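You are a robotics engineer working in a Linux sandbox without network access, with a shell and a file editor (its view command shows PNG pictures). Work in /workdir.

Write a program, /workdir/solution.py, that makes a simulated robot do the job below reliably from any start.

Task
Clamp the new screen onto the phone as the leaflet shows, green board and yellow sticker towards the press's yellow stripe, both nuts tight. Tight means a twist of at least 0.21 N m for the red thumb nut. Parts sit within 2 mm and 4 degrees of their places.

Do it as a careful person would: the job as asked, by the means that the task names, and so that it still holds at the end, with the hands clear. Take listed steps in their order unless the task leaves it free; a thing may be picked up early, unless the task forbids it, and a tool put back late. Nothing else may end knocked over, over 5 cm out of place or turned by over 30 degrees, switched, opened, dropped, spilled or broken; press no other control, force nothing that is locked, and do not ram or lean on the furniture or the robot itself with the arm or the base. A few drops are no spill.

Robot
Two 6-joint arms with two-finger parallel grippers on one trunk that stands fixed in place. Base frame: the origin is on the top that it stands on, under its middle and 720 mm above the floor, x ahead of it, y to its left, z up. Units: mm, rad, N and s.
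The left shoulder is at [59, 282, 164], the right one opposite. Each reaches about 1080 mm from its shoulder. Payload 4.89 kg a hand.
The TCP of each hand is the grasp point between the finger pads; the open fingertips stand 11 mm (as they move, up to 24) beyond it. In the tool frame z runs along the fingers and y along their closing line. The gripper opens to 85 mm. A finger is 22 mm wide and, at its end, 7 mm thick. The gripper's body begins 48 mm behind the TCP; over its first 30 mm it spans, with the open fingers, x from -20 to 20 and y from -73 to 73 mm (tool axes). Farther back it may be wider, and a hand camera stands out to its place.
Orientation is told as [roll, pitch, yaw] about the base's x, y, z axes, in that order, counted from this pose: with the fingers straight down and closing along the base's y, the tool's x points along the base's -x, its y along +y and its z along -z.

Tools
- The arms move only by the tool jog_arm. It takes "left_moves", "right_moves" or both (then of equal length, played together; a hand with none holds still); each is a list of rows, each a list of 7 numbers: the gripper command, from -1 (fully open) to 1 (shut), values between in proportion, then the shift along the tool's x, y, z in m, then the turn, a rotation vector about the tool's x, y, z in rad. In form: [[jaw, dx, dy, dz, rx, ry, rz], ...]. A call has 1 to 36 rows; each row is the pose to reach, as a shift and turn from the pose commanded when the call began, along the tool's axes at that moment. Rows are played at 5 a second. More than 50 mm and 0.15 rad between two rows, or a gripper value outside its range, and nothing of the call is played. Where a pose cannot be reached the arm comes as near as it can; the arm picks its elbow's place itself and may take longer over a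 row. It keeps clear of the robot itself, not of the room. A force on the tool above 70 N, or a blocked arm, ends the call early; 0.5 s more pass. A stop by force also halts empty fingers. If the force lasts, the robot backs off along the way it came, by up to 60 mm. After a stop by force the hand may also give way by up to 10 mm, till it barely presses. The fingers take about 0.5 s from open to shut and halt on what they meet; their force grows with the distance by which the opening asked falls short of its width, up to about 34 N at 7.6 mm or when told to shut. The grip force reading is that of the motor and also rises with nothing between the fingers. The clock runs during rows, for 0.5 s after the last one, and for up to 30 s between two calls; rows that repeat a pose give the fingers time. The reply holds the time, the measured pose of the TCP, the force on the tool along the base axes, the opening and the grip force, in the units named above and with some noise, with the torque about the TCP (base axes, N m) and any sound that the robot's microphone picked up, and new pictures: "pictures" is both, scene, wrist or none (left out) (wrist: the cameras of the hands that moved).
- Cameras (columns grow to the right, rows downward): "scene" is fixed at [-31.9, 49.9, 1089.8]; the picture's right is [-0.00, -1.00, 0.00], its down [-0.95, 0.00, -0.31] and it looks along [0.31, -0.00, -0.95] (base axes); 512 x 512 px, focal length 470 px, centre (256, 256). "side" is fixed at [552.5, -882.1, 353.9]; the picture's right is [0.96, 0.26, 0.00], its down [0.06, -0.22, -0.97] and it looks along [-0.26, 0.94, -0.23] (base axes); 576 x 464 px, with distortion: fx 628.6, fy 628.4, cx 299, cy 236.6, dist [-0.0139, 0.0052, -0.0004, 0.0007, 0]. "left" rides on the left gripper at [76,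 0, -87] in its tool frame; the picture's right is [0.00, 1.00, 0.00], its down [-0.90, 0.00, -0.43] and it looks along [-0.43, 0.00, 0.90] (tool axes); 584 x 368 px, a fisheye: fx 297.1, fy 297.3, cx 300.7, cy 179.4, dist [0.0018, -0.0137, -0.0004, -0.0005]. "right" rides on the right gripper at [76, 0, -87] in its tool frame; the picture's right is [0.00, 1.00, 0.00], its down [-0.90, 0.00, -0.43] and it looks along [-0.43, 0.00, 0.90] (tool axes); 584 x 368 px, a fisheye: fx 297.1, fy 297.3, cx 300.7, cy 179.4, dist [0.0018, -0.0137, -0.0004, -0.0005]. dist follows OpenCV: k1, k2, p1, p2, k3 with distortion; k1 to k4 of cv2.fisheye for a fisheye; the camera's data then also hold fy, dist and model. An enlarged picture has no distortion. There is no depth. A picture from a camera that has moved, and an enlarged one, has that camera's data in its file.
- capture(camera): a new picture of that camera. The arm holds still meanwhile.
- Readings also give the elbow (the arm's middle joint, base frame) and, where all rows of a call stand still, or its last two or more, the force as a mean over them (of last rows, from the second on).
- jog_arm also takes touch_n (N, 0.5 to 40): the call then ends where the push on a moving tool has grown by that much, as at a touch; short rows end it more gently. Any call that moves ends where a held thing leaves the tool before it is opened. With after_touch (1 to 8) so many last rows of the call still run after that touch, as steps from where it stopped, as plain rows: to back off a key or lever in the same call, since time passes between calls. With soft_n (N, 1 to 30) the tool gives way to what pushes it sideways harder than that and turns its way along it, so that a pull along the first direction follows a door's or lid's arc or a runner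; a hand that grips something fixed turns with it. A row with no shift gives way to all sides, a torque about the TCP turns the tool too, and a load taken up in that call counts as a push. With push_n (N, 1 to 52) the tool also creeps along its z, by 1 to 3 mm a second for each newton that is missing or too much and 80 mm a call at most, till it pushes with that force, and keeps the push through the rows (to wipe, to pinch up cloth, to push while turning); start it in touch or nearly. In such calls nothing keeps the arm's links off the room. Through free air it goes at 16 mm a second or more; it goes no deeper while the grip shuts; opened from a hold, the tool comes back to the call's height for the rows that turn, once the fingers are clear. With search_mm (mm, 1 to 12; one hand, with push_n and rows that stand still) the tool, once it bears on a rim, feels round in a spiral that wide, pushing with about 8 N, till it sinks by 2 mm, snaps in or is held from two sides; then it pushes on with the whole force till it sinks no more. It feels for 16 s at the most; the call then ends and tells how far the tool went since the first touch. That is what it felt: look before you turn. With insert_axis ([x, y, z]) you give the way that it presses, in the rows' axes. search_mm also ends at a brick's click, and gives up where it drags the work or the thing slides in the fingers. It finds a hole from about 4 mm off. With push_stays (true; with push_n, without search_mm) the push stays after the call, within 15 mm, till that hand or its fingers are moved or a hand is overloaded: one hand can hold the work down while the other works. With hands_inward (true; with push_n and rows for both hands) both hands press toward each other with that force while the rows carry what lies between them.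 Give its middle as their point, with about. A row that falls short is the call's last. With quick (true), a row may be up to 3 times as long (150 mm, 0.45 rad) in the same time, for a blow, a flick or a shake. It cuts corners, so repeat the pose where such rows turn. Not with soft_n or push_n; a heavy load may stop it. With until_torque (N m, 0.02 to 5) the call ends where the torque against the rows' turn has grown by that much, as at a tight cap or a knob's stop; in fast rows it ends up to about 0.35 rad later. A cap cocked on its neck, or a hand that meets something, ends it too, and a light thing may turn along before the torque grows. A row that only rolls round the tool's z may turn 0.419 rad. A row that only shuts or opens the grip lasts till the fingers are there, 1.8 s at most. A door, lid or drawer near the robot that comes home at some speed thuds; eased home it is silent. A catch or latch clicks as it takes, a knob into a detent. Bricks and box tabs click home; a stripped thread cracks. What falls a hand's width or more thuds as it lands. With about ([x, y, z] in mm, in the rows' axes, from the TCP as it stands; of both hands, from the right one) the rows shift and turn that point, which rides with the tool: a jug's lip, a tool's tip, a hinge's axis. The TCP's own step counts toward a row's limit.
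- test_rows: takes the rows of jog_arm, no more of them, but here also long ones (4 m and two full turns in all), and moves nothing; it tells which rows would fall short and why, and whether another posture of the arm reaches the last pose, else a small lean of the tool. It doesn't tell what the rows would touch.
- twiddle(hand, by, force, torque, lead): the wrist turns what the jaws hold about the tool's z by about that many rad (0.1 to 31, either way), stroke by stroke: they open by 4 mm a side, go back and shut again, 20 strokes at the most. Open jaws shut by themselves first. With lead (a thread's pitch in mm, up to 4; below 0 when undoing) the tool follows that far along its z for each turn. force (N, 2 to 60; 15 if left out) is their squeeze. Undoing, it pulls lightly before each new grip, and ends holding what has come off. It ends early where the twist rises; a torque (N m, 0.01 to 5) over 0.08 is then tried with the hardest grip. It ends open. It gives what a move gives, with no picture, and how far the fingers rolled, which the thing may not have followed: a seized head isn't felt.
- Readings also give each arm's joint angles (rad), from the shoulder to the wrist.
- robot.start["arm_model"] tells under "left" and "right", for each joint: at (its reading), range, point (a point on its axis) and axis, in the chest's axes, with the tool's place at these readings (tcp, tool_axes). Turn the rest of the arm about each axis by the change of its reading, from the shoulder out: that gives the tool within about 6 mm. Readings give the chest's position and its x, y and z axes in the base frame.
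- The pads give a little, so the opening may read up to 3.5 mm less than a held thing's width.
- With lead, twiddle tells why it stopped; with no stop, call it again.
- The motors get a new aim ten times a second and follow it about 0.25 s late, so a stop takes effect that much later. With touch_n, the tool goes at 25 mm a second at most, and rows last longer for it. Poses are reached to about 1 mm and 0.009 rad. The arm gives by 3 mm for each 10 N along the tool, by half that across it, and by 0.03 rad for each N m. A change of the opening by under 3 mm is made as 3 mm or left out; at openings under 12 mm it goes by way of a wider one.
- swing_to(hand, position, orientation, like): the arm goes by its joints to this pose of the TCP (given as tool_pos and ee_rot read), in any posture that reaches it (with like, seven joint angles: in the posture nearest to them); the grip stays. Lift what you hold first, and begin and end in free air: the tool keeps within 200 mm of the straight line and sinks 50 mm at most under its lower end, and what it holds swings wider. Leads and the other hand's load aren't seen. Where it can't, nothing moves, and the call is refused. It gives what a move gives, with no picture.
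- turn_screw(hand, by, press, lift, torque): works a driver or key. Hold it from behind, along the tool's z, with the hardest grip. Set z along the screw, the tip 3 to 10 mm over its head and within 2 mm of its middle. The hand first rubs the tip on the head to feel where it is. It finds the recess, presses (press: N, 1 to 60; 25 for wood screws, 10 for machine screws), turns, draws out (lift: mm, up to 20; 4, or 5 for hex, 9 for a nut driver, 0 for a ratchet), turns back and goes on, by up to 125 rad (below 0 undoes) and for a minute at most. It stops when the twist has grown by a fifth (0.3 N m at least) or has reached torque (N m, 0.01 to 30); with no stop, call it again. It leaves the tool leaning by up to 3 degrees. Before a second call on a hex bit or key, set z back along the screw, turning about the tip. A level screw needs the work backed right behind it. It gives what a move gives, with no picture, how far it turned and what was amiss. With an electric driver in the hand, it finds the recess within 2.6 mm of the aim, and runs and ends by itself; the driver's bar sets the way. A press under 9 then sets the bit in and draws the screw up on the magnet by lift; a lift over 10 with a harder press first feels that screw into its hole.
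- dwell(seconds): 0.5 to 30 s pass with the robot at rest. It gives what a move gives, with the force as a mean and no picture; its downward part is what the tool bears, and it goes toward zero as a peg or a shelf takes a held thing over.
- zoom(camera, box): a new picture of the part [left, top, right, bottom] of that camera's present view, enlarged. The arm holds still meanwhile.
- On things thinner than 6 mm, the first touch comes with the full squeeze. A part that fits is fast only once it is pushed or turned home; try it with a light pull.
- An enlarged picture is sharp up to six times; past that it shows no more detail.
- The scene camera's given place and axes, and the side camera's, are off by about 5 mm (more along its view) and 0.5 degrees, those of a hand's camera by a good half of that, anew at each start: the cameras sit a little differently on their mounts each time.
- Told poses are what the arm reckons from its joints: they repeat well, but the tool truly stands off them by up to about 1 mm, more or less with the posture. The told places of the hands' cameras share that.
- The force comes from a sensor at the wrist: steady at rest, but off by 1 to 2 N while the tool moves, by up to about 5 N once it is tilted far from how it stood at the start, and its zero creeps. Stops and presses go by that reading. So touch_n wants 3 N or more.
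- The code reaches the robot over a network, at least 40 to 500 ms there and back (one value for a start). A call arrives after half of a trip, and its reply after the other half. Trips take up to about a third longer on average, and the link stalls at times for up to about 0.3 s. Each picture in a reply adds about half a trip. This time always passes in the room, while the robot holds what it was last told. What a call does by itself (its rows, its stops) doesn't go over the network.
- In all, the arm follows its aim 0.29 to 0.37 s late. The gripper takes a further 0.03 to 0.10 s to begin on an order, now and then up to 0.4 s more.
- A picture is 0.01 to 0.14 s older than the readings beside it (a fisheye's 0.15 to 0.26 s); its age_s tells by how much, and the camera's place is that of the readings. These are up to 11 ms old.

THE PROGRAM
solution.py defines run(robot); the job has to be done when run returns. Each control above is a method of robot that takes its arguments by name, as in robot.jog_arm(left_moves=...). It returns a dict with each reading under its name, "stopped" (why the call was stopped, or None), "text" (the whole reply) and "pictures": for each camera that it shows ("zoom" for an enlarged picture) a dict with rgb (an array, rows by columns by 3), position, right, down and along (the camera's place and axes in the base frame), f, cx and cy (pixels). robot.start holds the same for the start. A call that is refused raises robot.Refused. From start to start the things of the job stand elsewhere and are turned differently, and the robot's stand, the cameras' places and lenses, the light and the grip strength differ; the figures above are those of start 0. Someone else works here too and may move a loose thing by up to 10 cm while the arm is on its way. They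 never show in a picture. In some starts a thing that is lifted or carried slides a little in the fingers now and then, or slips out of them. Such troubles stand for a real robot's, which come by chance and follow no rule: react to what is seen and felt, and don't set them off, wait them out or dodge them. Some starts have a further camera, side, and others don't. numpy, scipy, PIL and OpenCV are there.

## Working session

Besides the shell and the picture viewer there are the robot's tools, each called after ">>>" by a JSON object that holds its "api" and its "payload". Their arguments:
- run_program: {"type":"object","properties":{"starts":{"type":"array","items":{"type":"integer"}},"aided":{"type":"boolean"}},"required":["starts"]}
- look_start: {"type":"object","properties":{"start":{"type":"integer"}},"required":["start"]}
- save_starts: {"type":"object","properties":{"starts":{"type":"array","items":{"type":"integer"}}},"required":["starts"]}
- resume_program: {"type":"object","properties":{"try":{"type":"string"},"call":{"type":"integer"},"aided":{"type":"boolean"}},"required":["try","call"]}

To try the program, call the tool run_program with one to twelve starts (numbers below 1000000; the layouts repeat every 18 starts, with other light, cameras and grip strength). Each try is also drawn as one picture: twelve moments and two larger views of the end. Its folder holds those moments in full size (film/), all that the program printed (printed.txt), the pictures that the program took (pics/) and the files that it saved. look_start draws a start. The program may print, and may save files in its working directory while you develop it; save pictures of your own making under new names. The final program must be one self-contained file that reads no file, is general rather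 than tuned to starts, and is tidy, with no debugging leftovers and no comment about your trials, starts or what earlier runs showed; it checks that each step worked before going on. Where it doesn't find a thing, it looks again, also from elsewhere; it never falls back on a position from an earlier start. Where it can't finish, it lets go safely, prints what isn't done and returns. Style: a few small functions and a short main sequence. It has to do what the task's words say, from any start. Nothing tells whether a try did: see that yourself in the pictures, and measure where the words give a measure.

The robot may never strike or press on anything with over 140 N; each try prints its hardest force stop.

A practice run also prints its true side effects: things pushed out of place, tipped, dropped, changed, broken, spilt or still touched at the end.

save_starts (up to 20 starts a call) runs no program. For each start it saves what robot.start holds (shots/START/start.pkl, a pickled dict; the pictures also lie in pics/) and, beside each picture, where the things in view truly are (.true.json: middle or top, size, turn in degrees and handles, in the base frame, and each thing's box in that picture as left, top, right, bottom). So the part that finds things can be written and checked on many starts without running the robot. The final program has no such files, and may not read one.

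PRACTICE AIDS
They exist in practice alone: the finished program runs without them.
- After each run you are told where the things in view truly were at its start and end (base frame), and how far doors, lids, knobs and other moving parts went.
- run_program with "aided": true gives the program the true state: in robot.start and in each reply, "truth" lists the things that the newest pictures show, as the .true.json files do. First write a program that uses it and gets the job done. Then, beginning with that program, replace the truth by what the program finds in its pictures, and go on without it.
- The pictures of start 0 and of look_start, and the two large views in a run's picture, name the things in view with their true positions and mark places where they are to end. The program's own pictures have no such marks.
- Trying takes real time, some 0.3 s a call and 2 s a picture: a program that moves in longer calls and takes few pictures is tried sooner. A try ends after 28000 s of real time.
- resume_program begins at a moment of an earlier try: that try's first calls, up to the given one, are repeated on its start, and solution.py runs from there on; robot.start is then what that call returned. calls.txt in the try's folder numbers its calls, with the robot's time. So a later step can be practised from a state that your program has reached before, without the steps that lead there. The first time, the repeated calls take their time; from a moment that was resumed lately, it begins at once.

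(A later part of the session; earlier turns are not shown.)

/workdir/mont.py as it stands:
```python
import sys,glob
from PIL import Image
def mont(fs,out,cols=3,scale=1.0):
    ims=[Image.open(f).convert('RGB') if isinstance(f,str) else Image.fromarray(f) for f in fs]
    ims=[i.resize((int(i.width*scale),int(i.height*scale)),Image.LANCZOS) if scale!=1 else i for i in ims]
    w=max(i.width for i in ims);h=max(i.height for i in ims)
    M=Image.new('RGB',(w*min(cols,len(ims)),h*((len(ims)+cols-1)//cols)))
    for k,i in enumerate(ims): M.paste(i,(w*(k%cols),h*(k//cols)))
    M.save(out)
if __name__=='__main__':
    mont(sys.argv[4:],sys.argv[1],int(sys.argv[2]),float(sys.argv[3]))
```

View /workdir/v/a.png

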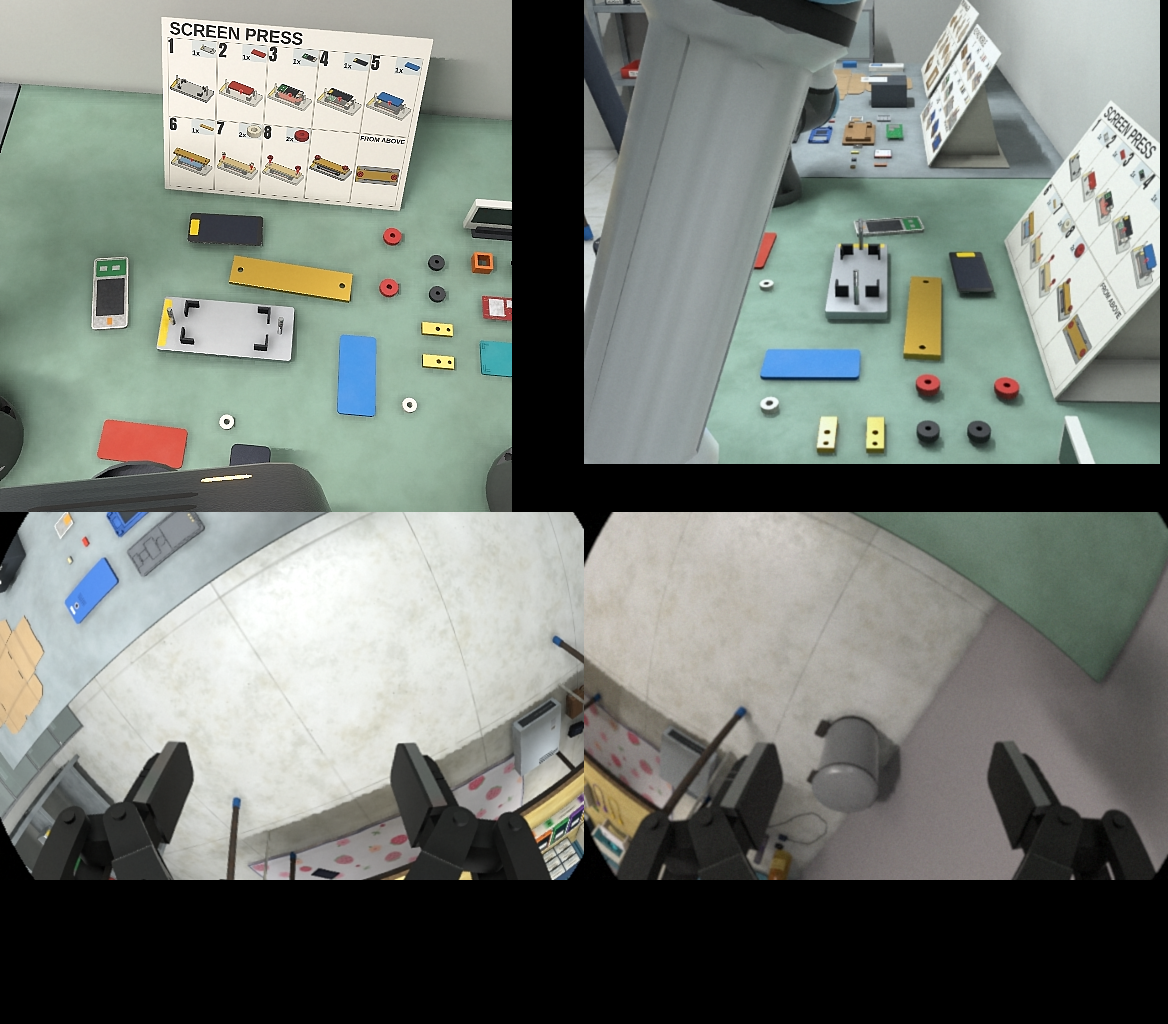

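View /workdir/runs/005_start17/film.png

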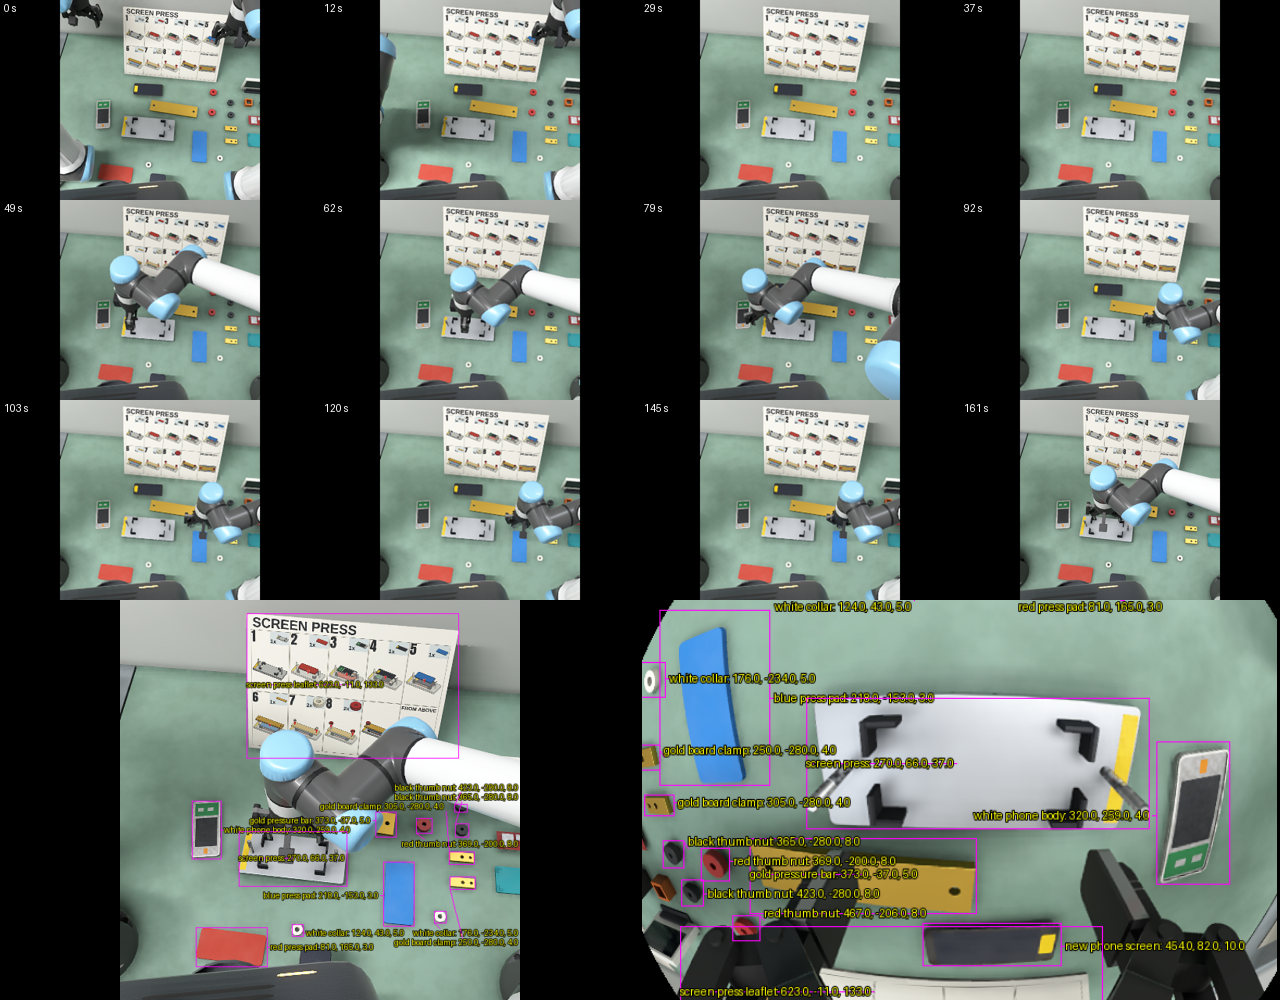

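```bash
cd /workdir; cat > lib1.py <<'E'
import numpy as np, pickle, cv2
from scipy.spatial.transform import Rotation as Rot
from numpy.linalg import inv, norm
FL=np.array([-1.,1,-1])
def pose(x=0,y=0,z=0,yaw=0,pitch=0):
    T=np.eye(4); T[:3,:3]=Rot.from_euler('xyz',[0,pitch,yaw]).as_matrix(); T[:3,3]=x,y,z; return T
def vec(T): return np.r_[T[:3,3],Rot.from_matrix(T[:3,:3]).as_rotvec()]
def se3(x):
    T=np.eye(4); T[:3,:3]=Rot.from_rotvec(x[3:6]).as_matrix(); T[:3,3]=x[:3]; return T
class Arm:
    def __init__(s,robot,side):
        s.robot=robot; s.side=side; s.w=85; s.take(robot.start); s.aim=s.T
    def take(s,r):
        s.r=r; s.T=np.eye(4); s.T[:3,3]=r[s.side+'_tool_pos']; s.T[:3,:3]=Rot.from_euler('xyz',r[s.side+'_ee_rot']).as_matrix(); return r
    def rows(s,Ts):
        return {s.side+'_moves':[[float(x) for x in (1-2*s.w/85,*(v[:3]*FL/1000),*(v[3:]*FL))] for v in [vec(inv(s.aim)@T) for T in Ts]]}
    def go(s,T,step=40,hold=1,**k):
        v=vec(inv(s.aim)@T); n=int(max(1,np.ceil(norm(v[:3])/step),np.ceil(norm(v[3:])/.13)))
        r=s.take(s.robot.jog_arm(**s.rows([s.aim@se3(v*i/n) for i in range(1,n+1)]+[T]*hold),**k))
        s.aim=s.T if r['stopped'] else T
        if r['stopped']: print(r['stopped'])
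        return r
    def test(s,Ts): return s.robot.test_rows(**s.rows(Ts))
def arc(a,az0,az1,r,z):
    s=1 if a.side=='left' else -1
    for az in np.linspace(az0,az1,6):
        t=np.radians(az); d=np.array([np.cos(t),np.sin(t)]); n=np.array([np.sin(t),-np.cos(t)])
        p=r*d+138*n
        a.go(pose(60+p[0],s*(420+p[1]),z,s*t))
E
cat lib1.py > solution.py; cat >> solution.py <<'E'
def run(robot):
    np.set_printoptions(precision=3,suppress=True,linewidth=200)
    L=Arm(robot,'left'); R=Arm(robot,'right')
    for a in (L,R):
        a.go(pose(*a.T[:2,3],360))
    arc(L,0,150,300,360)
    R.go(pose(300,0,200,0.5))
    rng=np.random.default_rng(0)
    for i in range(5):
        T=pose(250+rng.uniform(-50,50),rng.uniform(-50,150),150,rng.uniform(-1,2))
        R.go(T); print('long',vec(T)[:3]-R.T[:3,3],vec(R.T@inv(T))[3:])
        for d in (20,5,2,1,.5,.5):
            u=rng.normal(size=3); u*=d/norm(u)
            T=T@se3(np.r_[u,rng.normal(size=3)*.002]); R.go(T); print('  ',d,vec(T)[:3]-R.T[:3,3],vec(R.T@inv(T))[3:])
        for k in range(2):
            T=pose(0,0,-10)@T; R.go(T,step=1); print('   slow',vec(T)[:3]-R.T[:3,3],vec(R.T@inv(T))[3:])
    R.go(pose(250,100,200,1.57))
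    print(R.test([pose(250,100,100,1.57)]))
    for p,y in [([153,288],43),([153,288],223),([174,305],120),([204,342],120),([195,366],159),([94,-58],84),([92,172],124),([75,137],129),([89,177],127),([136,-42],102)]:
      for w in (85,70):
        R.w=w; o=''
        for off in (-50,-40,-30,-15,0,15,30,40,50):
            G=pose(*p,21,np.radians(y))@pose(off)
            o+='+' if 'every row' in R.test([pose(0,0,120)@G,G])['text'] else '-'
        print(p,y,w,o)
E
```

```text
(no output)
```

>>> {"api": "run_program", "payload": {"starts": [14]}}

```text
start 14: the program ran to its end; ended at 114 s after 236 calls; force stops 0; side effects: none; picture: runs/006_start14/film.png
truly, at the start (base frame, mm): red press pad middle [204.0, 342.0, 3.0], turned -60.0 degrees; white phone body middle [372.0, 296.0, 4.0], turned 175.0 degrees; new phone screen middle [357.0, 64.0, 10.0], turned -80.0 degrees; blue press pad middle [13.0, -134.0, 3.0], turned 148.0 degrees; gold pressure bar middle [291.0, 185.0, 5.0], turned -6.0 degrees; white collar middle [331.0, -278.0, 5.0], turned -76.0 degrees; white collar middle [336.0, -64.0, 5.0], turned 85.0 degrees; red thumb nut middle [244.0, -174.0, 8.0], turned 142.0 degrees; red thumb nut middle [339.0, -201.0, 8.0], turned 172.0 degrees; screen press leaflet middle [579.0, -66.0, 133.0], turned -91.0 degrees; keypad mobile leaflet middle [459.0, 740.0, 133.0], turned -90.0 degrees; black thumb nut middle [373.0, -330.0, 8.0], turned -90.0 degrees; small white monitor middle [455.0, -435.0, 43.0], turned -90.0 degrees; black thumb nut middle [315.0, -330.0, 8.0], turned -90.0 degrees; orange ringer middle [250.0, 545.0, 3.0], turned -90.0 degrees; monitor rest middle [455.0, -435.0, 9.0], turned -90.0 degrees
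truly, at the end (base frame, mm): red press pad middle [204.0, 342.0, 3.0], turned -60.0 degrees; white phone body middle [372.0, 296.0, 4.0], turned 175.0 degrees; new phone screen middle [357.0, 64.0, 10.0], turned -80.0 degrees; blue press pad middle [13.0, -134.0, 3.0], turned 148.0 degrees; gold pressure bar middle [291.0, 185.0, 5.0], turned -6.0 degrees; white collar middle [331.0, -278.0, 5.0], turned -76.0 degrees; white collar middle [336.0, -64.0, 5.0], turned 85.0 degrees; red thumb nut middle [244.0, -174.0, 8.0], turned 142.0 degrees; red thumb nut middle [339.0, -201.0, 8.0], turned 172.0 degrees; screen press middle [222.0, 10.0, 37.0], turned -90.0 degrees; screen press leaflet middle [579.0, -66.0, 133.0], turned -91.0 degrees
long [ 0.18  -0.294  0.3  ] [-0.005  0.     0.001]
   20 [0.062 0.313 0.351] [-0.004 -0.002 -0.005]
   5 [ 0.039  0.001 -0.172] [-0.001 -0.003  0.003]
   2 [ 0.336 -0.385  0.54 ] [-0.002 -0.     0.004]
   1 [0.016 0.076 0.253] [-0.001 -0.001  0.005]
   0.5 [-0.707 -0.429  0.199] [ 0.003 -0.001  0.004]
   0.5 [-0.48  -0.575 -0.081] [-0.004  0.002  0.002]
   slow [-0.38  -0.075  0.119] [-0.002  0.002  0.002]
   slow [-0.48  -0.075 -0.081] [-0.002  0.002  0.002]
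long [ 0.273 -0.815  0.   ] [0.    0.    0.004]
   20 [-0.449 -0.221  0.228] [0.003 0.    0.001]
   5 [-0.138 -0.207 -0.031] [-0.003 -0.002  0.002]
   2 [-0.097 -0.509  0.47 ] [-0.004 -0.001  0.006]
   1 [-0.006 -0.506 -0.074] [-0.005  0.001  0.005]
   0.5 [-0.116 -0.114  0.422] [-0.001  0.003  0.004]
   0.5 [-0.043 -0.217 -0.06 ] [-0.003  0.003  0.001]
   slow [0.057 0.083 0.04 ] [-0.003  0.003  0.001]
   slow [-0.243 -0.217 -0.06 ] [-0.003  0.003  0.001]
long [-0.331  0.062 -0.1  ] [ 0.001 -0.003 -0.001]
   20 [-0.473 -0.754 -0.193] [-0.001 -0.001  0.002]
   5 [-0.596 -0.068 -0.326] [0.    0.002 0.001]
   2 [-0.146 -0.069 -0.355] [-0.001 -0.001 -0.001]
   1 [ 0.179 -0.185 -0.329] [-0.001 -0.003 -0.002]
   0.5 [0.483 0.05  0.386] [-0.002 -0.    -0.004]
   0.5 [ 0.317 -0.053 -0.086] [-0.001 -0.001 -0.001]
   slow [ 0.017 -0.453  0.014] [-0.001 -0.001 -0.001]
   slow [ 0.017 -0.453 -0.286] [-0.001 -0.001 -0.001]
long [-0.254  0.054  0.4  ] [-0.004 -0.002  0.002]
   20 [0.053 0.296 0.091] [-0.003 -0.001 -0.002]
   5 [-0.287 -0.379  0.602] [-0.005 -0.004 -0.004]
   2 [ 0.268 -0.48   0.255] [-0.007 -0.004 -0.001]
   1 [-0.232 -0.186  0.143] [-0.007 -0.002 -0.002]
   0.5 [-0.279 -0.523  0.609] [-0.005 -0.004 -0.003]
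   0.5 [-0.356 -0.141 -0.065] [ 0.004  0.004 -0.003]
   slow [-0.556 -0.241  0.135] [ 0.004  0.004 -0.003]
   slow [-0.256 -0.341 -0.065] [ 0.004  0.004 -0.003]
{'stopped': None, 'text': 'every row is in reach', 'every row is in reach': '', 'pictures': {}}
[153, 288] 43 85 ++-------
[153, 288] 43 70 ++-------
[153, 288] 223 85 -------++
[153, 288] 223 70 -------++
[174, 305] 120 85 ++++++---
[174, 305] 120 70 ++++++---
[204, 342] 120 85 ++++++---
[204, 342] 120 70 ++++++---
[195, 366] 159 85 +++++----
[195, 366] 159 70 +++++----
[94, -58] 84 85 +++++----
[94, -58] 84 70 +++++----
[92, 172] 124 85 +++++++++
[92, 172] 124 70 +++++++++
[75, 137] 129 85 +++++++++
[75, 137] 129 70 +++++++++
[89, 177] 127 85 +++++++++
[89, 177] 127 70 +++++++++
[136, -42] 102 85 +++++++++
[136, -42] 102 70 +++++++++
```

```bash
cd /workdir; cat runs/006_start14/printed.txt
```

```text
long [-0.204 -0.343 -0.1  ] [-0.003  0.    -0.003]
   20 [ 0.464 -0.069  0.245] [-0.002 -0.001 -0.001]
   5 [-0.498 -0.227 -0.606] [ 0.001 -0.004  0.003]
   2 [0.166 0.325 0.244] [-0.001 -0.005  0.003]
   1 [ 0.295 -0.623  0.367] [-0.002 -0.003  0.003]
   0.5 [-0.151 -0.323  0.473] [-0.    -0.005  0.003]
   0.5 [ 0.323  0.27  -0.168] [ 0.001 -0.006  0.001]
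   slow [ 0.023 -0.03   0.332] [ 0.001 -0.006  0.001]
   slow [ 0.223 -0.13  -0.468] [ 0.001 -0.006  0.001]
long [ 0.18  -0.294  0.3  ] [-0.005  0.     0.001]
   20 [0.062 0.313 0.351] [-0.004 -0.002 -0.005]
   5 [ 0.039  0.001 -0.172] [-0.001 -0.003  0.003]
   2 [ 0.336 -0.385  0.54 ] [-0.002 -0.     0.004]
   1 [0.016 0.076 0.253] [-0.001 -0.001  0.005]
   0.5 [-0.707 -0.429  0.199] [ 0.003 -0.001  0.004]
   0.5 [-0.48  -0.575 -0.081] [-0.004  0.002  0.002]
   slow [-0.38  -0.075  0.119] [-0.002  0.002  0.002]
   slow [-0.48  -0.075 -0.081] [-0.002  0.002  0.002]
long [ 0.273 -0.815  0.   ] [0.    0.    0.004]
   20 [-0.449 -0.221  0.228] [0.003 0.    0.001]
   5 [-0.138 -0.207 -0.031] [-0.003 -0.002  0.002]
   2 [-0.097 -0.509  0.47 ] [-0.004 -0.001  0.006]
   1 [-0.006 -0.506 -0.074] [-0.005  0.001  0.005]
   0.5 [-0.116 -0.114  0.422] [-0.001  0.003  0.004]
   0.5 [-0.043 -0.217 -0.06 ] [-0.003  0.003  0.001]
   slow [0.057 0.083 0.04 ] [-0.003  0.003  0.001]
   slow [-0.243 -0.217 -0.06 ] [-0.003  0.003  0.001]
long [-0.331  0.062 -0.1  ] [ 0.001 -0.003 -0.001]
   20 [-0.473 -0.754 -0.193] [-0.001 -0.001  0.002]
   5 [-0.596 -0.068 -0.326] [0.    0.002 0.001]
   2 [-0.146 -0.069 -0.355] [-0.001 -0.001 -0.001]
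   1 [ 0.179 -0.185 -0.329] [-0.001 -0.003 -0.002]
   0.5 [0.483 0.05  0.386] [-0.002 -0.    -0.004]
   0.5 [ 0.317 -0.053 -0.086] [-0.001 -0.001 -0.001]
   slow [ 0.017 -0.453  0.014] [-0.001 -0.001 -0.001]
   slow [ 0.017 -0.453 -0.286] [-0.001 -0.001 -0.001]
long [-0.254  0.054  0.4  ] [-0.004 -0.002  0.002]
   20 [0.053 0.296 0.091] [-0.003 -0.001 -0.002]
   5 [-0.287 -0.379  0.602] [-0.005 -0.004 -0.004]
   2 [ 0.268 -0.48   0.255] [-0.007 -0.004 -0.001]
   1 [-0.232 -0.186  0.143] [-0.007 -0.002 -0.002]
   0.5 [-0.279 -0.523  0.609] [-0.005 -0.004 -0.003]
   0.5 [-0.356 -0.141 -0.065] [ 0.004  0.004 -0.003]
   slow [-0.556 -0.241  0.135] [ 0.004  0.004 -0.003]
   slow [-0.256 -0.341 -0.065] [ 0.004  0.004 -0.003]
{'stopped': None, 'text': 'every row is in reach', 'every row is in reach': '', 'pictures': {}}
[153, 288] 43 85 ++-------
[153, 288] 43 70 ++-------
[153, 288] 223 85 -------++
[153, 288] 223 70 -------++
[174, 305] 120 85 ++++++---
[174, 305] 120 70 ++++++---
[204, 342] 120 85 ++++++---
[204, 342] 120 70 ++++++---
[195, 366] 159 85 +++++----
[195, 366] 159 70 +++++----
[94, -58] 84 85 +++++----
[94, -58] 84 70 +++++----
[92, 172] 124 85 +++++++++
[92, 172] 124 70 +++++++++
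[75, 137] 129 85 +++++++++
[75, 137] 129 70 +++++++++
[89, 177] 127 85 +++++++++
[89, 177] 127 70 +++++++++
[136, -42] 102 85 +++++++++
[136, -42] 102 70 +++++++++
```

>>> {"api": "save_starts", "payload": {"starts": [18,19,20,21,22,23,24,25,26,27,28,29,30,31,32,33,34,35,36,37]}}

```text
shots/18: start.pkl, pics/000_scene.true.json, pics/000_right.true.json, pics/000_left.true.json, pics/000_side.true.json
shots/19: start.pkl, pics/000_scene.true.json, pics/000_right.true.json, pics/000_left.true.json, pics/000_side.true.json
shots/20: start.pkl, pics/000_scene.true.json, pics/000_right.true.json, pics/000_left.true.json, pics/000_side.true.json
shots/21: start.pkl, pics/000_scene.true.json, pics/000_right.true.json, pics/000_left.true.json, pics/000_side.true.json
shots/22: start.pkl, pics/000_scene.true.json, pics/000_right.true.json, pics/000_left.true.json, pics/000_side.true.json
shots/23: start.pkl, pics/000_scene.true.json, pics/000_right.true.json, pics/000_left.true.json, pics/000_side.true.json
shots/24: start.pkl, pics/000_scene.true.json, pics/000_right.true.json, pics/000_left.true.json, pics/000_side.true.json
shots/25: start.pkl, pics/000_scene.true.json, pics/000_right.true.json, pics/000_left.true.json, pics/000_side.true.json
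shots/26: start.pkl, pics/000_scene.true.json, pics/000_right.true.json, pics/000_left.true.json, pics/000_side.true.json
shots/27: start.pkl, pics/000_scene.true.json, pics/000_right.true.json, pics/000_left.true.json, pics/000_side.true.json
shots/28: start.pkl, pics/000_scene.true.json, pics/000_right.true.json, pics/000_left.true.json, pics/000_side.true.json
shots/29: start.pkl, pics/000_scene.true.json, pics/000_right.true.json, pics/000_left.true.json, pics/000_side.true.json
shots/30: start.pkl, pics/000_scene.true.json, pics/000_right.true.json, pics/000_left.true.json, pics/000_side.true.json
shots/31: start.pkl, pics/000_scene.true.json, pics/000_right.true.json, pics/000_left.true.json, pics/000_side.true.json
shots/32: start.pkl, pics/000_scene.true.json, pics/000_right.true.json, pics/000_left.true.json, pics/000_side.true.json
shots/33: start.pkl, pics/000_scene.true.json, pics/000_right.true.json, pics/000_left.true.json, pics/000_side.true.json
shots/34: start.pkl, pics/000_scene.true.json, pics/000_right.true.json, pics/000_left.true.json, pics/000_side.true.json
shots/35: start.pkl, pics/000_scene.true.json, pics/000_right.true.json, pics/000_left.true.json, pics/000_side.true.json
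shots/36: start.pkl, pics/000_scene.true.json, pics/000_right.true.json, pics/000_left.true.json, pics/000_side.true.json
shots/37: start.pkl, pics/000_scene.true.json, pics/000_right.true.json, pics/000_left.true.json, pics/000_side.true.json
```

>>> {"api": "save_starts", "payload": {"starts": [38,39,40,41,42,43,44,45,46,47,48,49,50,51,52,53,54,55,56,57]}}

```text
shots/38: start.pkl, pics/000_scene.true.json, pics/000_right.true.json, pics/000_left.true.json, pics/000_side.true.json
shots/39: start.pkl, pics/000_scene.true.json, pics/000_right.true.json, pics/000_left.true.json, pics/000_side.true.json
shots/40: start.pkl, pics/000_scene.true.json, pics/000_right.true.json, pics/000_left.true.json, pics/000_side.true.json
shots/41: start.pkl, pics/000_scene.true.json, pics/000_right.true.json, pics/000_left.true.json, pics/000_side.true.json
shots/42: start.pkl, pics/000_scene.true.json, pics/000_right.true.json, pics/000_left.true.json, pics/000_side.true.json
shots/43: start.pkl, pics/000_scene.true.json, pics/000_right.true.json, pics/000_left.true.json, pics/000_side.true.json
shots/44: start.pkl, pics/000_scene.true.json, pics/000_right.true.json, pics/000_left.true.json, pics/000_side.true.json
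shots/45: start.pkl, pics/000_scene.true.json, pics/000_right.true.json, pics/000_left.true.json, pics/000_side.true.json
shots/46: start.pkl, pics/000_scene.true.json, pics/000_right.true.json, pics/000_left.true.json, pics/000_side.true.json
shots/47: start.pkl, pics/000_scene.true.json, pics/000_right.true.json, pics/000_left.true.json, pics/000_side.true.json
shots/48: start.pkl, pics/000_scene.true.json, pics/000_right.true.json, pics/000_left.true.json, pics/000_side.true.json
shots/49: start.pkl, pics/000_scene.true.json, pics/000_right.true.json, pics/000_left.true.json, pics/000_side.true.json
shots/50: start.pkl, pics/000_scene.true.json, pics/000_right.true.json, pics/000_left.true.json, pics/000_side.true.json
shots/51: start.pkl, pics/000_scene.true.json, pics/000_right.true.json, pics/000_left.true.json, pics/000_side.true.json
shots/52: start.pkl, pics/000_scene.true.json, pics/000_right.true.json, pics/000_left.true.json, pics/000_side.true.json
shots/53: start.pkl, pics/000_scene.true.json, pics/000_right.true.json, pics/000_left.true.json, pics/000_side.true.json
shots/54: start.pkl, pics/000_scene.true.json, pics/000_right.true.json, pics/000_left.true.json, pics/000_side.true.json
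shots/55: start.pkl, pics/000_scene.true.json, pics/000_right.true.json, pics/000_left.true.json, pics/000_side.true.json
shots/56: start.pkl, pics/000_scene.true.json, pics/000_right.true.json, pics/000_left.true.json, pics/000_side.true.json
shots/57: start.pkl, pics/000_scene.true.json, pics/000_right.true.json, pics/000_left.true.json, pics/000_side.true.json
```

```bash
cd /workdir; python3 - <<'E'
from mont import mont
import json,pickle
mont([f'shots/{s}/pics/000_scene.png' for s in range(18,58)],'v/a.png',8,0.4)
mont([f'shots/{s}/pics/000_left.png' for s in range(0,48)],'v/b.png',6,0.42)
for s in (0,18,36,54,13,31,49):
    t=json.load(open(f'shots/{s}/pics/000_scene.true.json'))['things']
    d=pickle.load(open(f'shots/{s}/start.pkl','rb'))
    print(s,list(d['pictures']),d['pictures']['scene']['position'],d['left_tool_pos'],[(x['centre'][:2],x['yaw']) for x in t[:4]], d['pictures']['left']['f'],d['pictures']['left']['rgb'].shape)
import numpy as np
print({(tuple(d['pictures']['left']['rgb'].shape),d['pictures']['left'].get('model'),d['pictures']['scene'].get('model'),d['pictures']['scene']['rgb'].shape,'side' in d['pictures']) for d in [pickle.load(open(f'shots/{s}/start.pkl','rb')) for s in range(58)]})
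print([round(pickle.load(open(f'shots/{s}/start.pkl','rb'))['pictures']['right']['f']) for s in range(58)])
E
```

```text
0 ['scene', 'right', 'left', 'side'] [ -31.9   49.9 1089.8] [580.7, 282.4, 332.7] [([136.0, 119.0], 15.0), ([415.0, 293.0], -160.0), ([474.0, 66.0], -89.0), ([303.0, -157.0], -74.0)] 297.1 (368, 584, 3)
18 ['scene', 'right', 'left', 'side'] [ 185.7  197.1 1109.4] [638.6, 359.3, 310.6] [([136.0, 119.0], 15.0), ([415.0, 293.0], -160.0), ([474.0, 66.0], -89.0), ([303.0, -157.0], -74.0)] 297.1 (368, 584, 3)
36 ['scene', 'right', 'left', 'side'] [ -37.1  103.2 1396.3] [526.1, 303.9, 272.8] [([136.0, 119.0], 15.0), ([415.0, 293.0], -160.0), ([474.0, 66.0], -89.0), ([303.0, -157.0], -74.0)] 297.1 (368, 584, 3)
54 ['scene', 'right', 'left', 'side'] [ 103.9   55.8 1053.9] [483.1, 285.1, 344.9] [([136.0, 119.0], 15.0), ([415.0, 293.0], -160.0), ([474.0, 66.0], -89.0), ([303.0, -157.0], -74.0)] 297.1 (368, 584, 3)
13 ['scene', 'right', 'left', 'side'] [ -36.   -72.3 1044. ] [494.4, 263.8, 344.4] [([153.0, 288.0], 43.0), ([331.0, 277.0], 158.0), ([462.0, 60.0], -90.0), ([148.0, -138.0], 149.0)] 297.1 (368, 584, 3)
31 ['scene', 'right', 'left', 'side'] [-120.9  -33.5 1447.6] [631.2, 482.4, 291.7] [([153.0, 288.0], 43.0), ([331.0, 277.0], 158.0), ([462.0, 60.0], -90.0), ([148.0, -138.0], 149.0)] 297.1 (368, 584, 3)
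49 ['scene', 'right', 'left', 'side'] [  32.7  -72.1 1079.6] [568.9, 436.9, 248.4] [([153.0, 288.0], 43.0), ([331.0, 277.0], 158.0), ([462.0, 60.0], -90.0), ([148.0, -138.0], 149.0)] 297.1 (368, 584, 3)
{((368, 584, 3), 'fisheye', None, (512, 512, 3), True)}
[297, 297, 297, 297, 297, 297, 297, 297, 297, 297, 297, 297, 297, 297, 297, 297, 297, 297, 297, 297, 297, 297, 297, 297, 297, 297, 297, 297, 297, 297, 297, 297, 297, 297, 297, 297, 297, 297, 297, 297, 297, 297, 297, 297, 297, 297, 297, 297, 297, 297, 297, 297, 297, 297, 297, 297, 297, 297]
```

View /workdir/v/a.png

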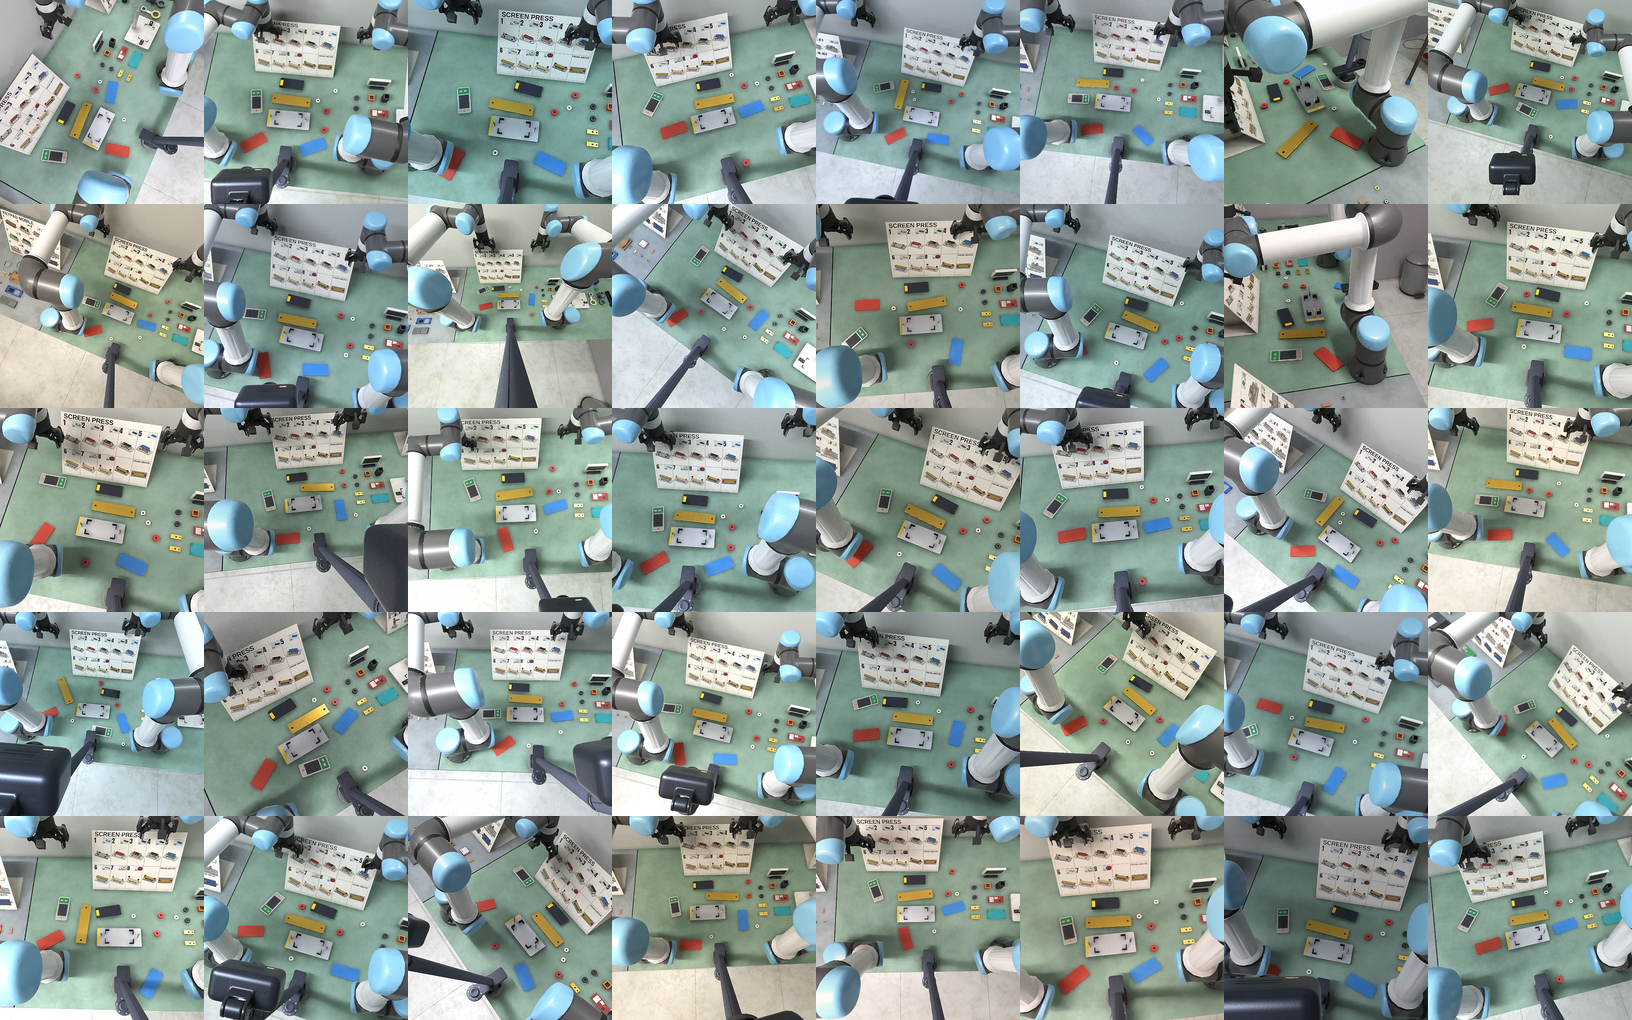

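View /workdir/v/b.png

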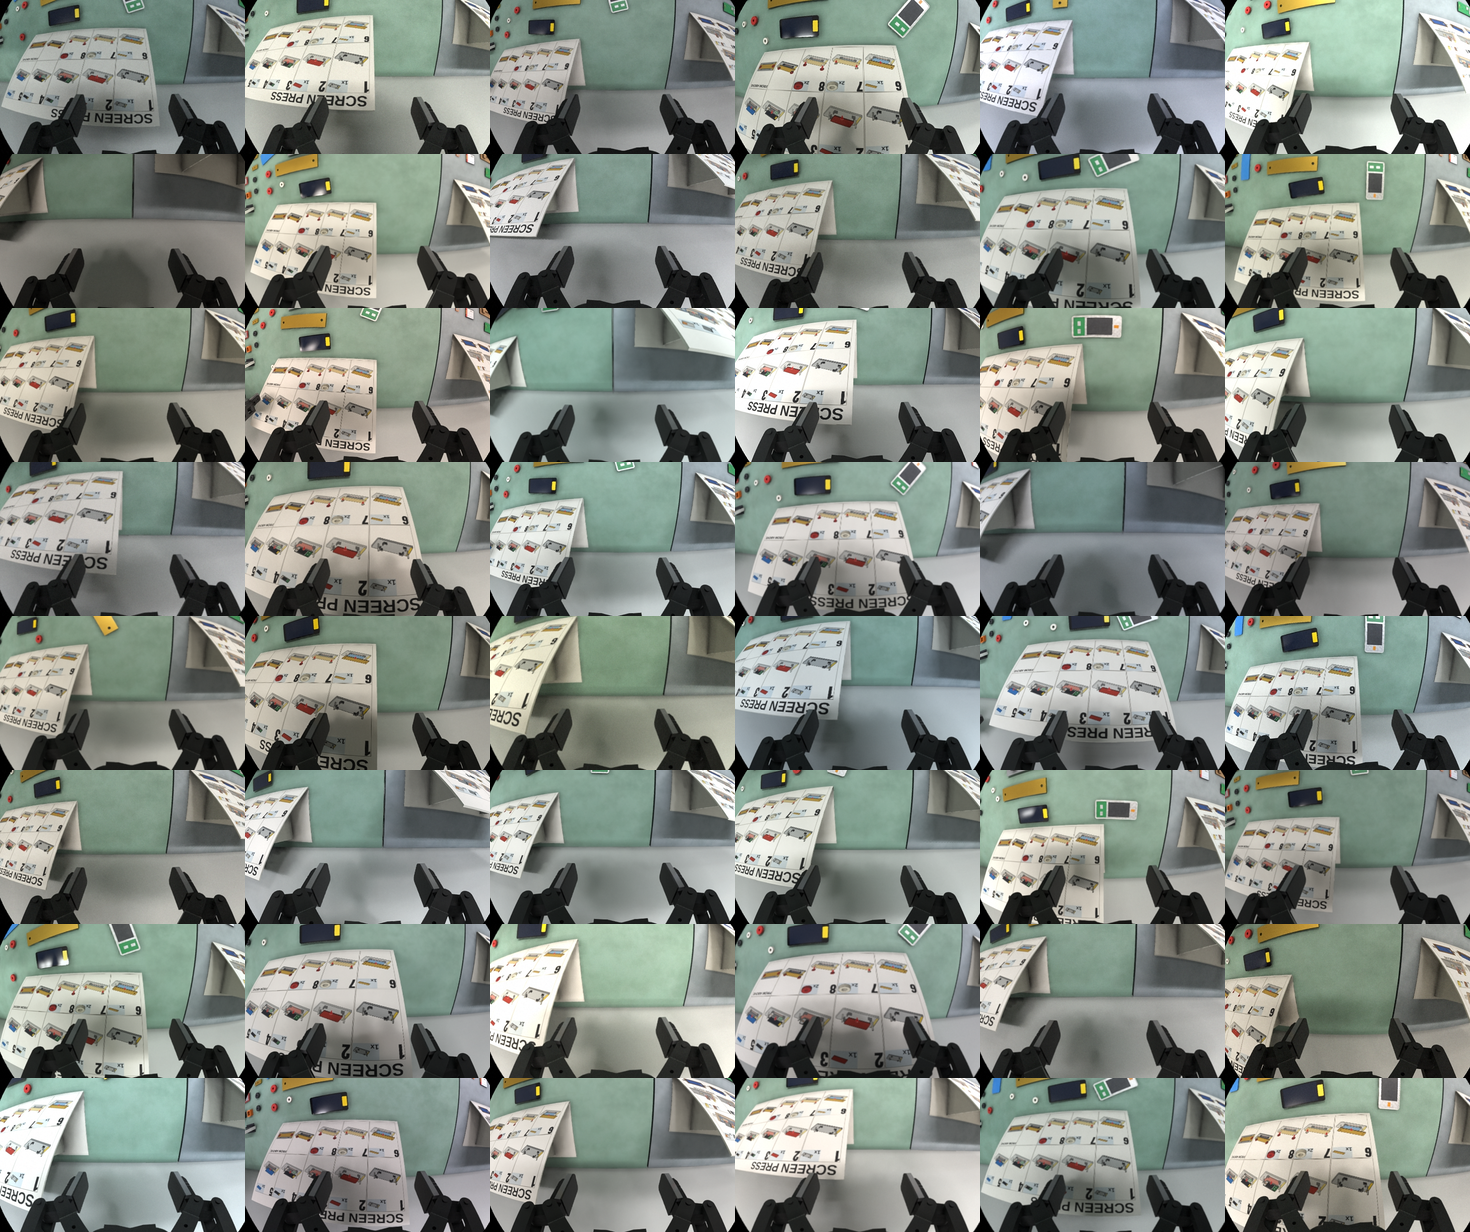

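```bash
cd /workdir; cat > col.py <<'E'
import pickle,json,numpy as np,cv2
import matplotlib; matplotlib.use('Agg')
E
python3 -c "import matplotlib; print(matplotlib.__version__)"; cat > col.py <<'E'
import pickle,json,numpy as np,cv2
out={}
spots={'red press pad':[('red',0,0)],'blue press pad':[('blue',0,0)],'gold pressure bar':[('gold',0,0)],'new phone screen':[('screen',10,0),('sticker',-51,0)],'white phone body':[('battery',0,0),('board',-48,0),('floor',50,15)],'white collar':[('collar',0,0)],'red thumb nut':[('nut',0,0)]}
for s in range(58):
    d=pickle.load(open(f'shots/{s}/start.pkl','rb')); p=d['pictures']['scene']; im=p['rgb'].astype(float)+4
    g=2*im[...,1]/(im[...,0]+im[...,2]); mat=np.median(im[g>1.12],0)
    out.setdefault('mat',[]).append([np.log(mat[0]/mat[1]),np.log(mat[2]/mat[1]),np.log(mat.mean())])
    n=np.log(im/mat); F=np.dstack([n[...,0]-n[...,1],n[...,2]-n[...,1],np.log(im.mean(2)/mat.mean())])
    out.setdefault('matspread',[]).append(np.percentile(abs(F[g>1.12]),80,axis=0))
    for t in json.load(open(f'shots/{s}/pics/000_scene.true.json'))['things']:
        for nm,x,y in spots.get(t['name'],[]):
            a=np.radians(t['yaw']); P=np.array([t['centre'][0]+x*np.cos(a)-y*np.sin(a),t['centre'][1]+x*np.sin(a)+y*np.cos(a),t['foot_top_z'][1]])-p['position']
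            u=P@p['right']/(P@p['along'])*p['f']+p['cx']; v=P@p['down']/(P@p['along'])*p['f']+p['cy']
            if not(8<u<504 and 8<v<504): continue
            k=7 if nm in('collar','nut','sticker','board','floor') else 3
            W=F[int(v)-k:int(v)+k+1,int(u)-k:int(u)+k+1].reshape(-1,3)
            key={'collar':W[:,2],'nut':W[:,0],'sticker':-W[:,1],'board':-W[:,0],'floor':W[:,2]}.get(nm)
            if key is not None: W=W[np.argsort(-key)[:20]]
            out.setdefault(nm,[]).append(np.median(W,0))
np.set_printoptions(precision=2,suppress=True,linewidth=200)
for k,v in out.items(): print(k,len(v),*np.percentile(np.array(v),[5,25,50,75,95],axis=0).T)
E
python3 col.py
```

```text
mat 58 [-0.24 -0.19 -0.17 -0.16 -0.13] [-0.17 -0.13 -0.11 -0.08 -0.05] [4.86 4.92 4.98 5.02 5.11]
matspread 58 [0.02 0.02 0.02 0.03 0.03] [0.01 0.02 0.02 0.02 0.03] [0.17 0.2  0.21 0.23 0.26]
red 58 [0.13 1.05 1.08 1.11 1.14] [-0.12 -0.09 -0.07 -0.06  0.09] [-0.88 -0.54 -0.43 -0.3  -0.17]
battery 58 [0.14 0.15 0.16 0.17 0.18] [0.12 0.14 0.14 0.15 0.16] [-1.01 -0.95 -0.84 -0.78 -0.67]
board 58 [-0.75 -0.69 -0.66 -0.59 -0.5 ] [-0.4  -0.38 -0.37 -0.34 -0.31] [-0.65 -0.57 -0.49 -0.42 -0.32]
floor 58 [0.14 0.16 0.17 0.18 0.2 ] [0.07 0.08 0.09 0.1  0.12] [0.09 0.28 0.36 0.45 0.53]
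screen 58 [0.08 0.1  0.11 0.12 0.14] [0.24 0.26 0.27 0.28 0.32] [-1.06 -0.92 -0.9  -0.88 -0.85]
sticker 58 [0.25 0.29 0.31 0.34 0.39] [-2.17 -1.89 -1.6  -1.44 -1.25] [-1.65 -1.32 -0.78  0.12  0.17]
blue 58 [-0.52 -0.49 -0.47 -0.46 -0.44] [0.5  0.52 0.53 0.55 0.56] [-0.22 -0.06 -0.01  0.04  0.09]
gold 58 [0.37 0.38 0.38 0.39 0.41] [-0.81 -0.8  -0.79 -0.77 -0.76] [-0.25 -0.18 -0.14 -0.09 -0.02]
collar 116 [0.14 0.17 0.18 0.19 0.21] [0.04 0.05 0.07 0.09 0.12] [0.38 0.48 0.53 0.57 0.64]
nut 116 [1.01 1.2  1.34 1.57 2.13] [-0.05  0.03  0.06  0.08  0.09] [-1.53 -1.13 -0.83 -0.58 -0.27]Traceback (most recent call last):
  File "<string>", line 1, in <module>
    import matplotlib; print(matplotlib.__version__)
    ^^^^^^^^^^^^^^^^^
ModuleNotFoundError: No module named 'matplotlib'
```

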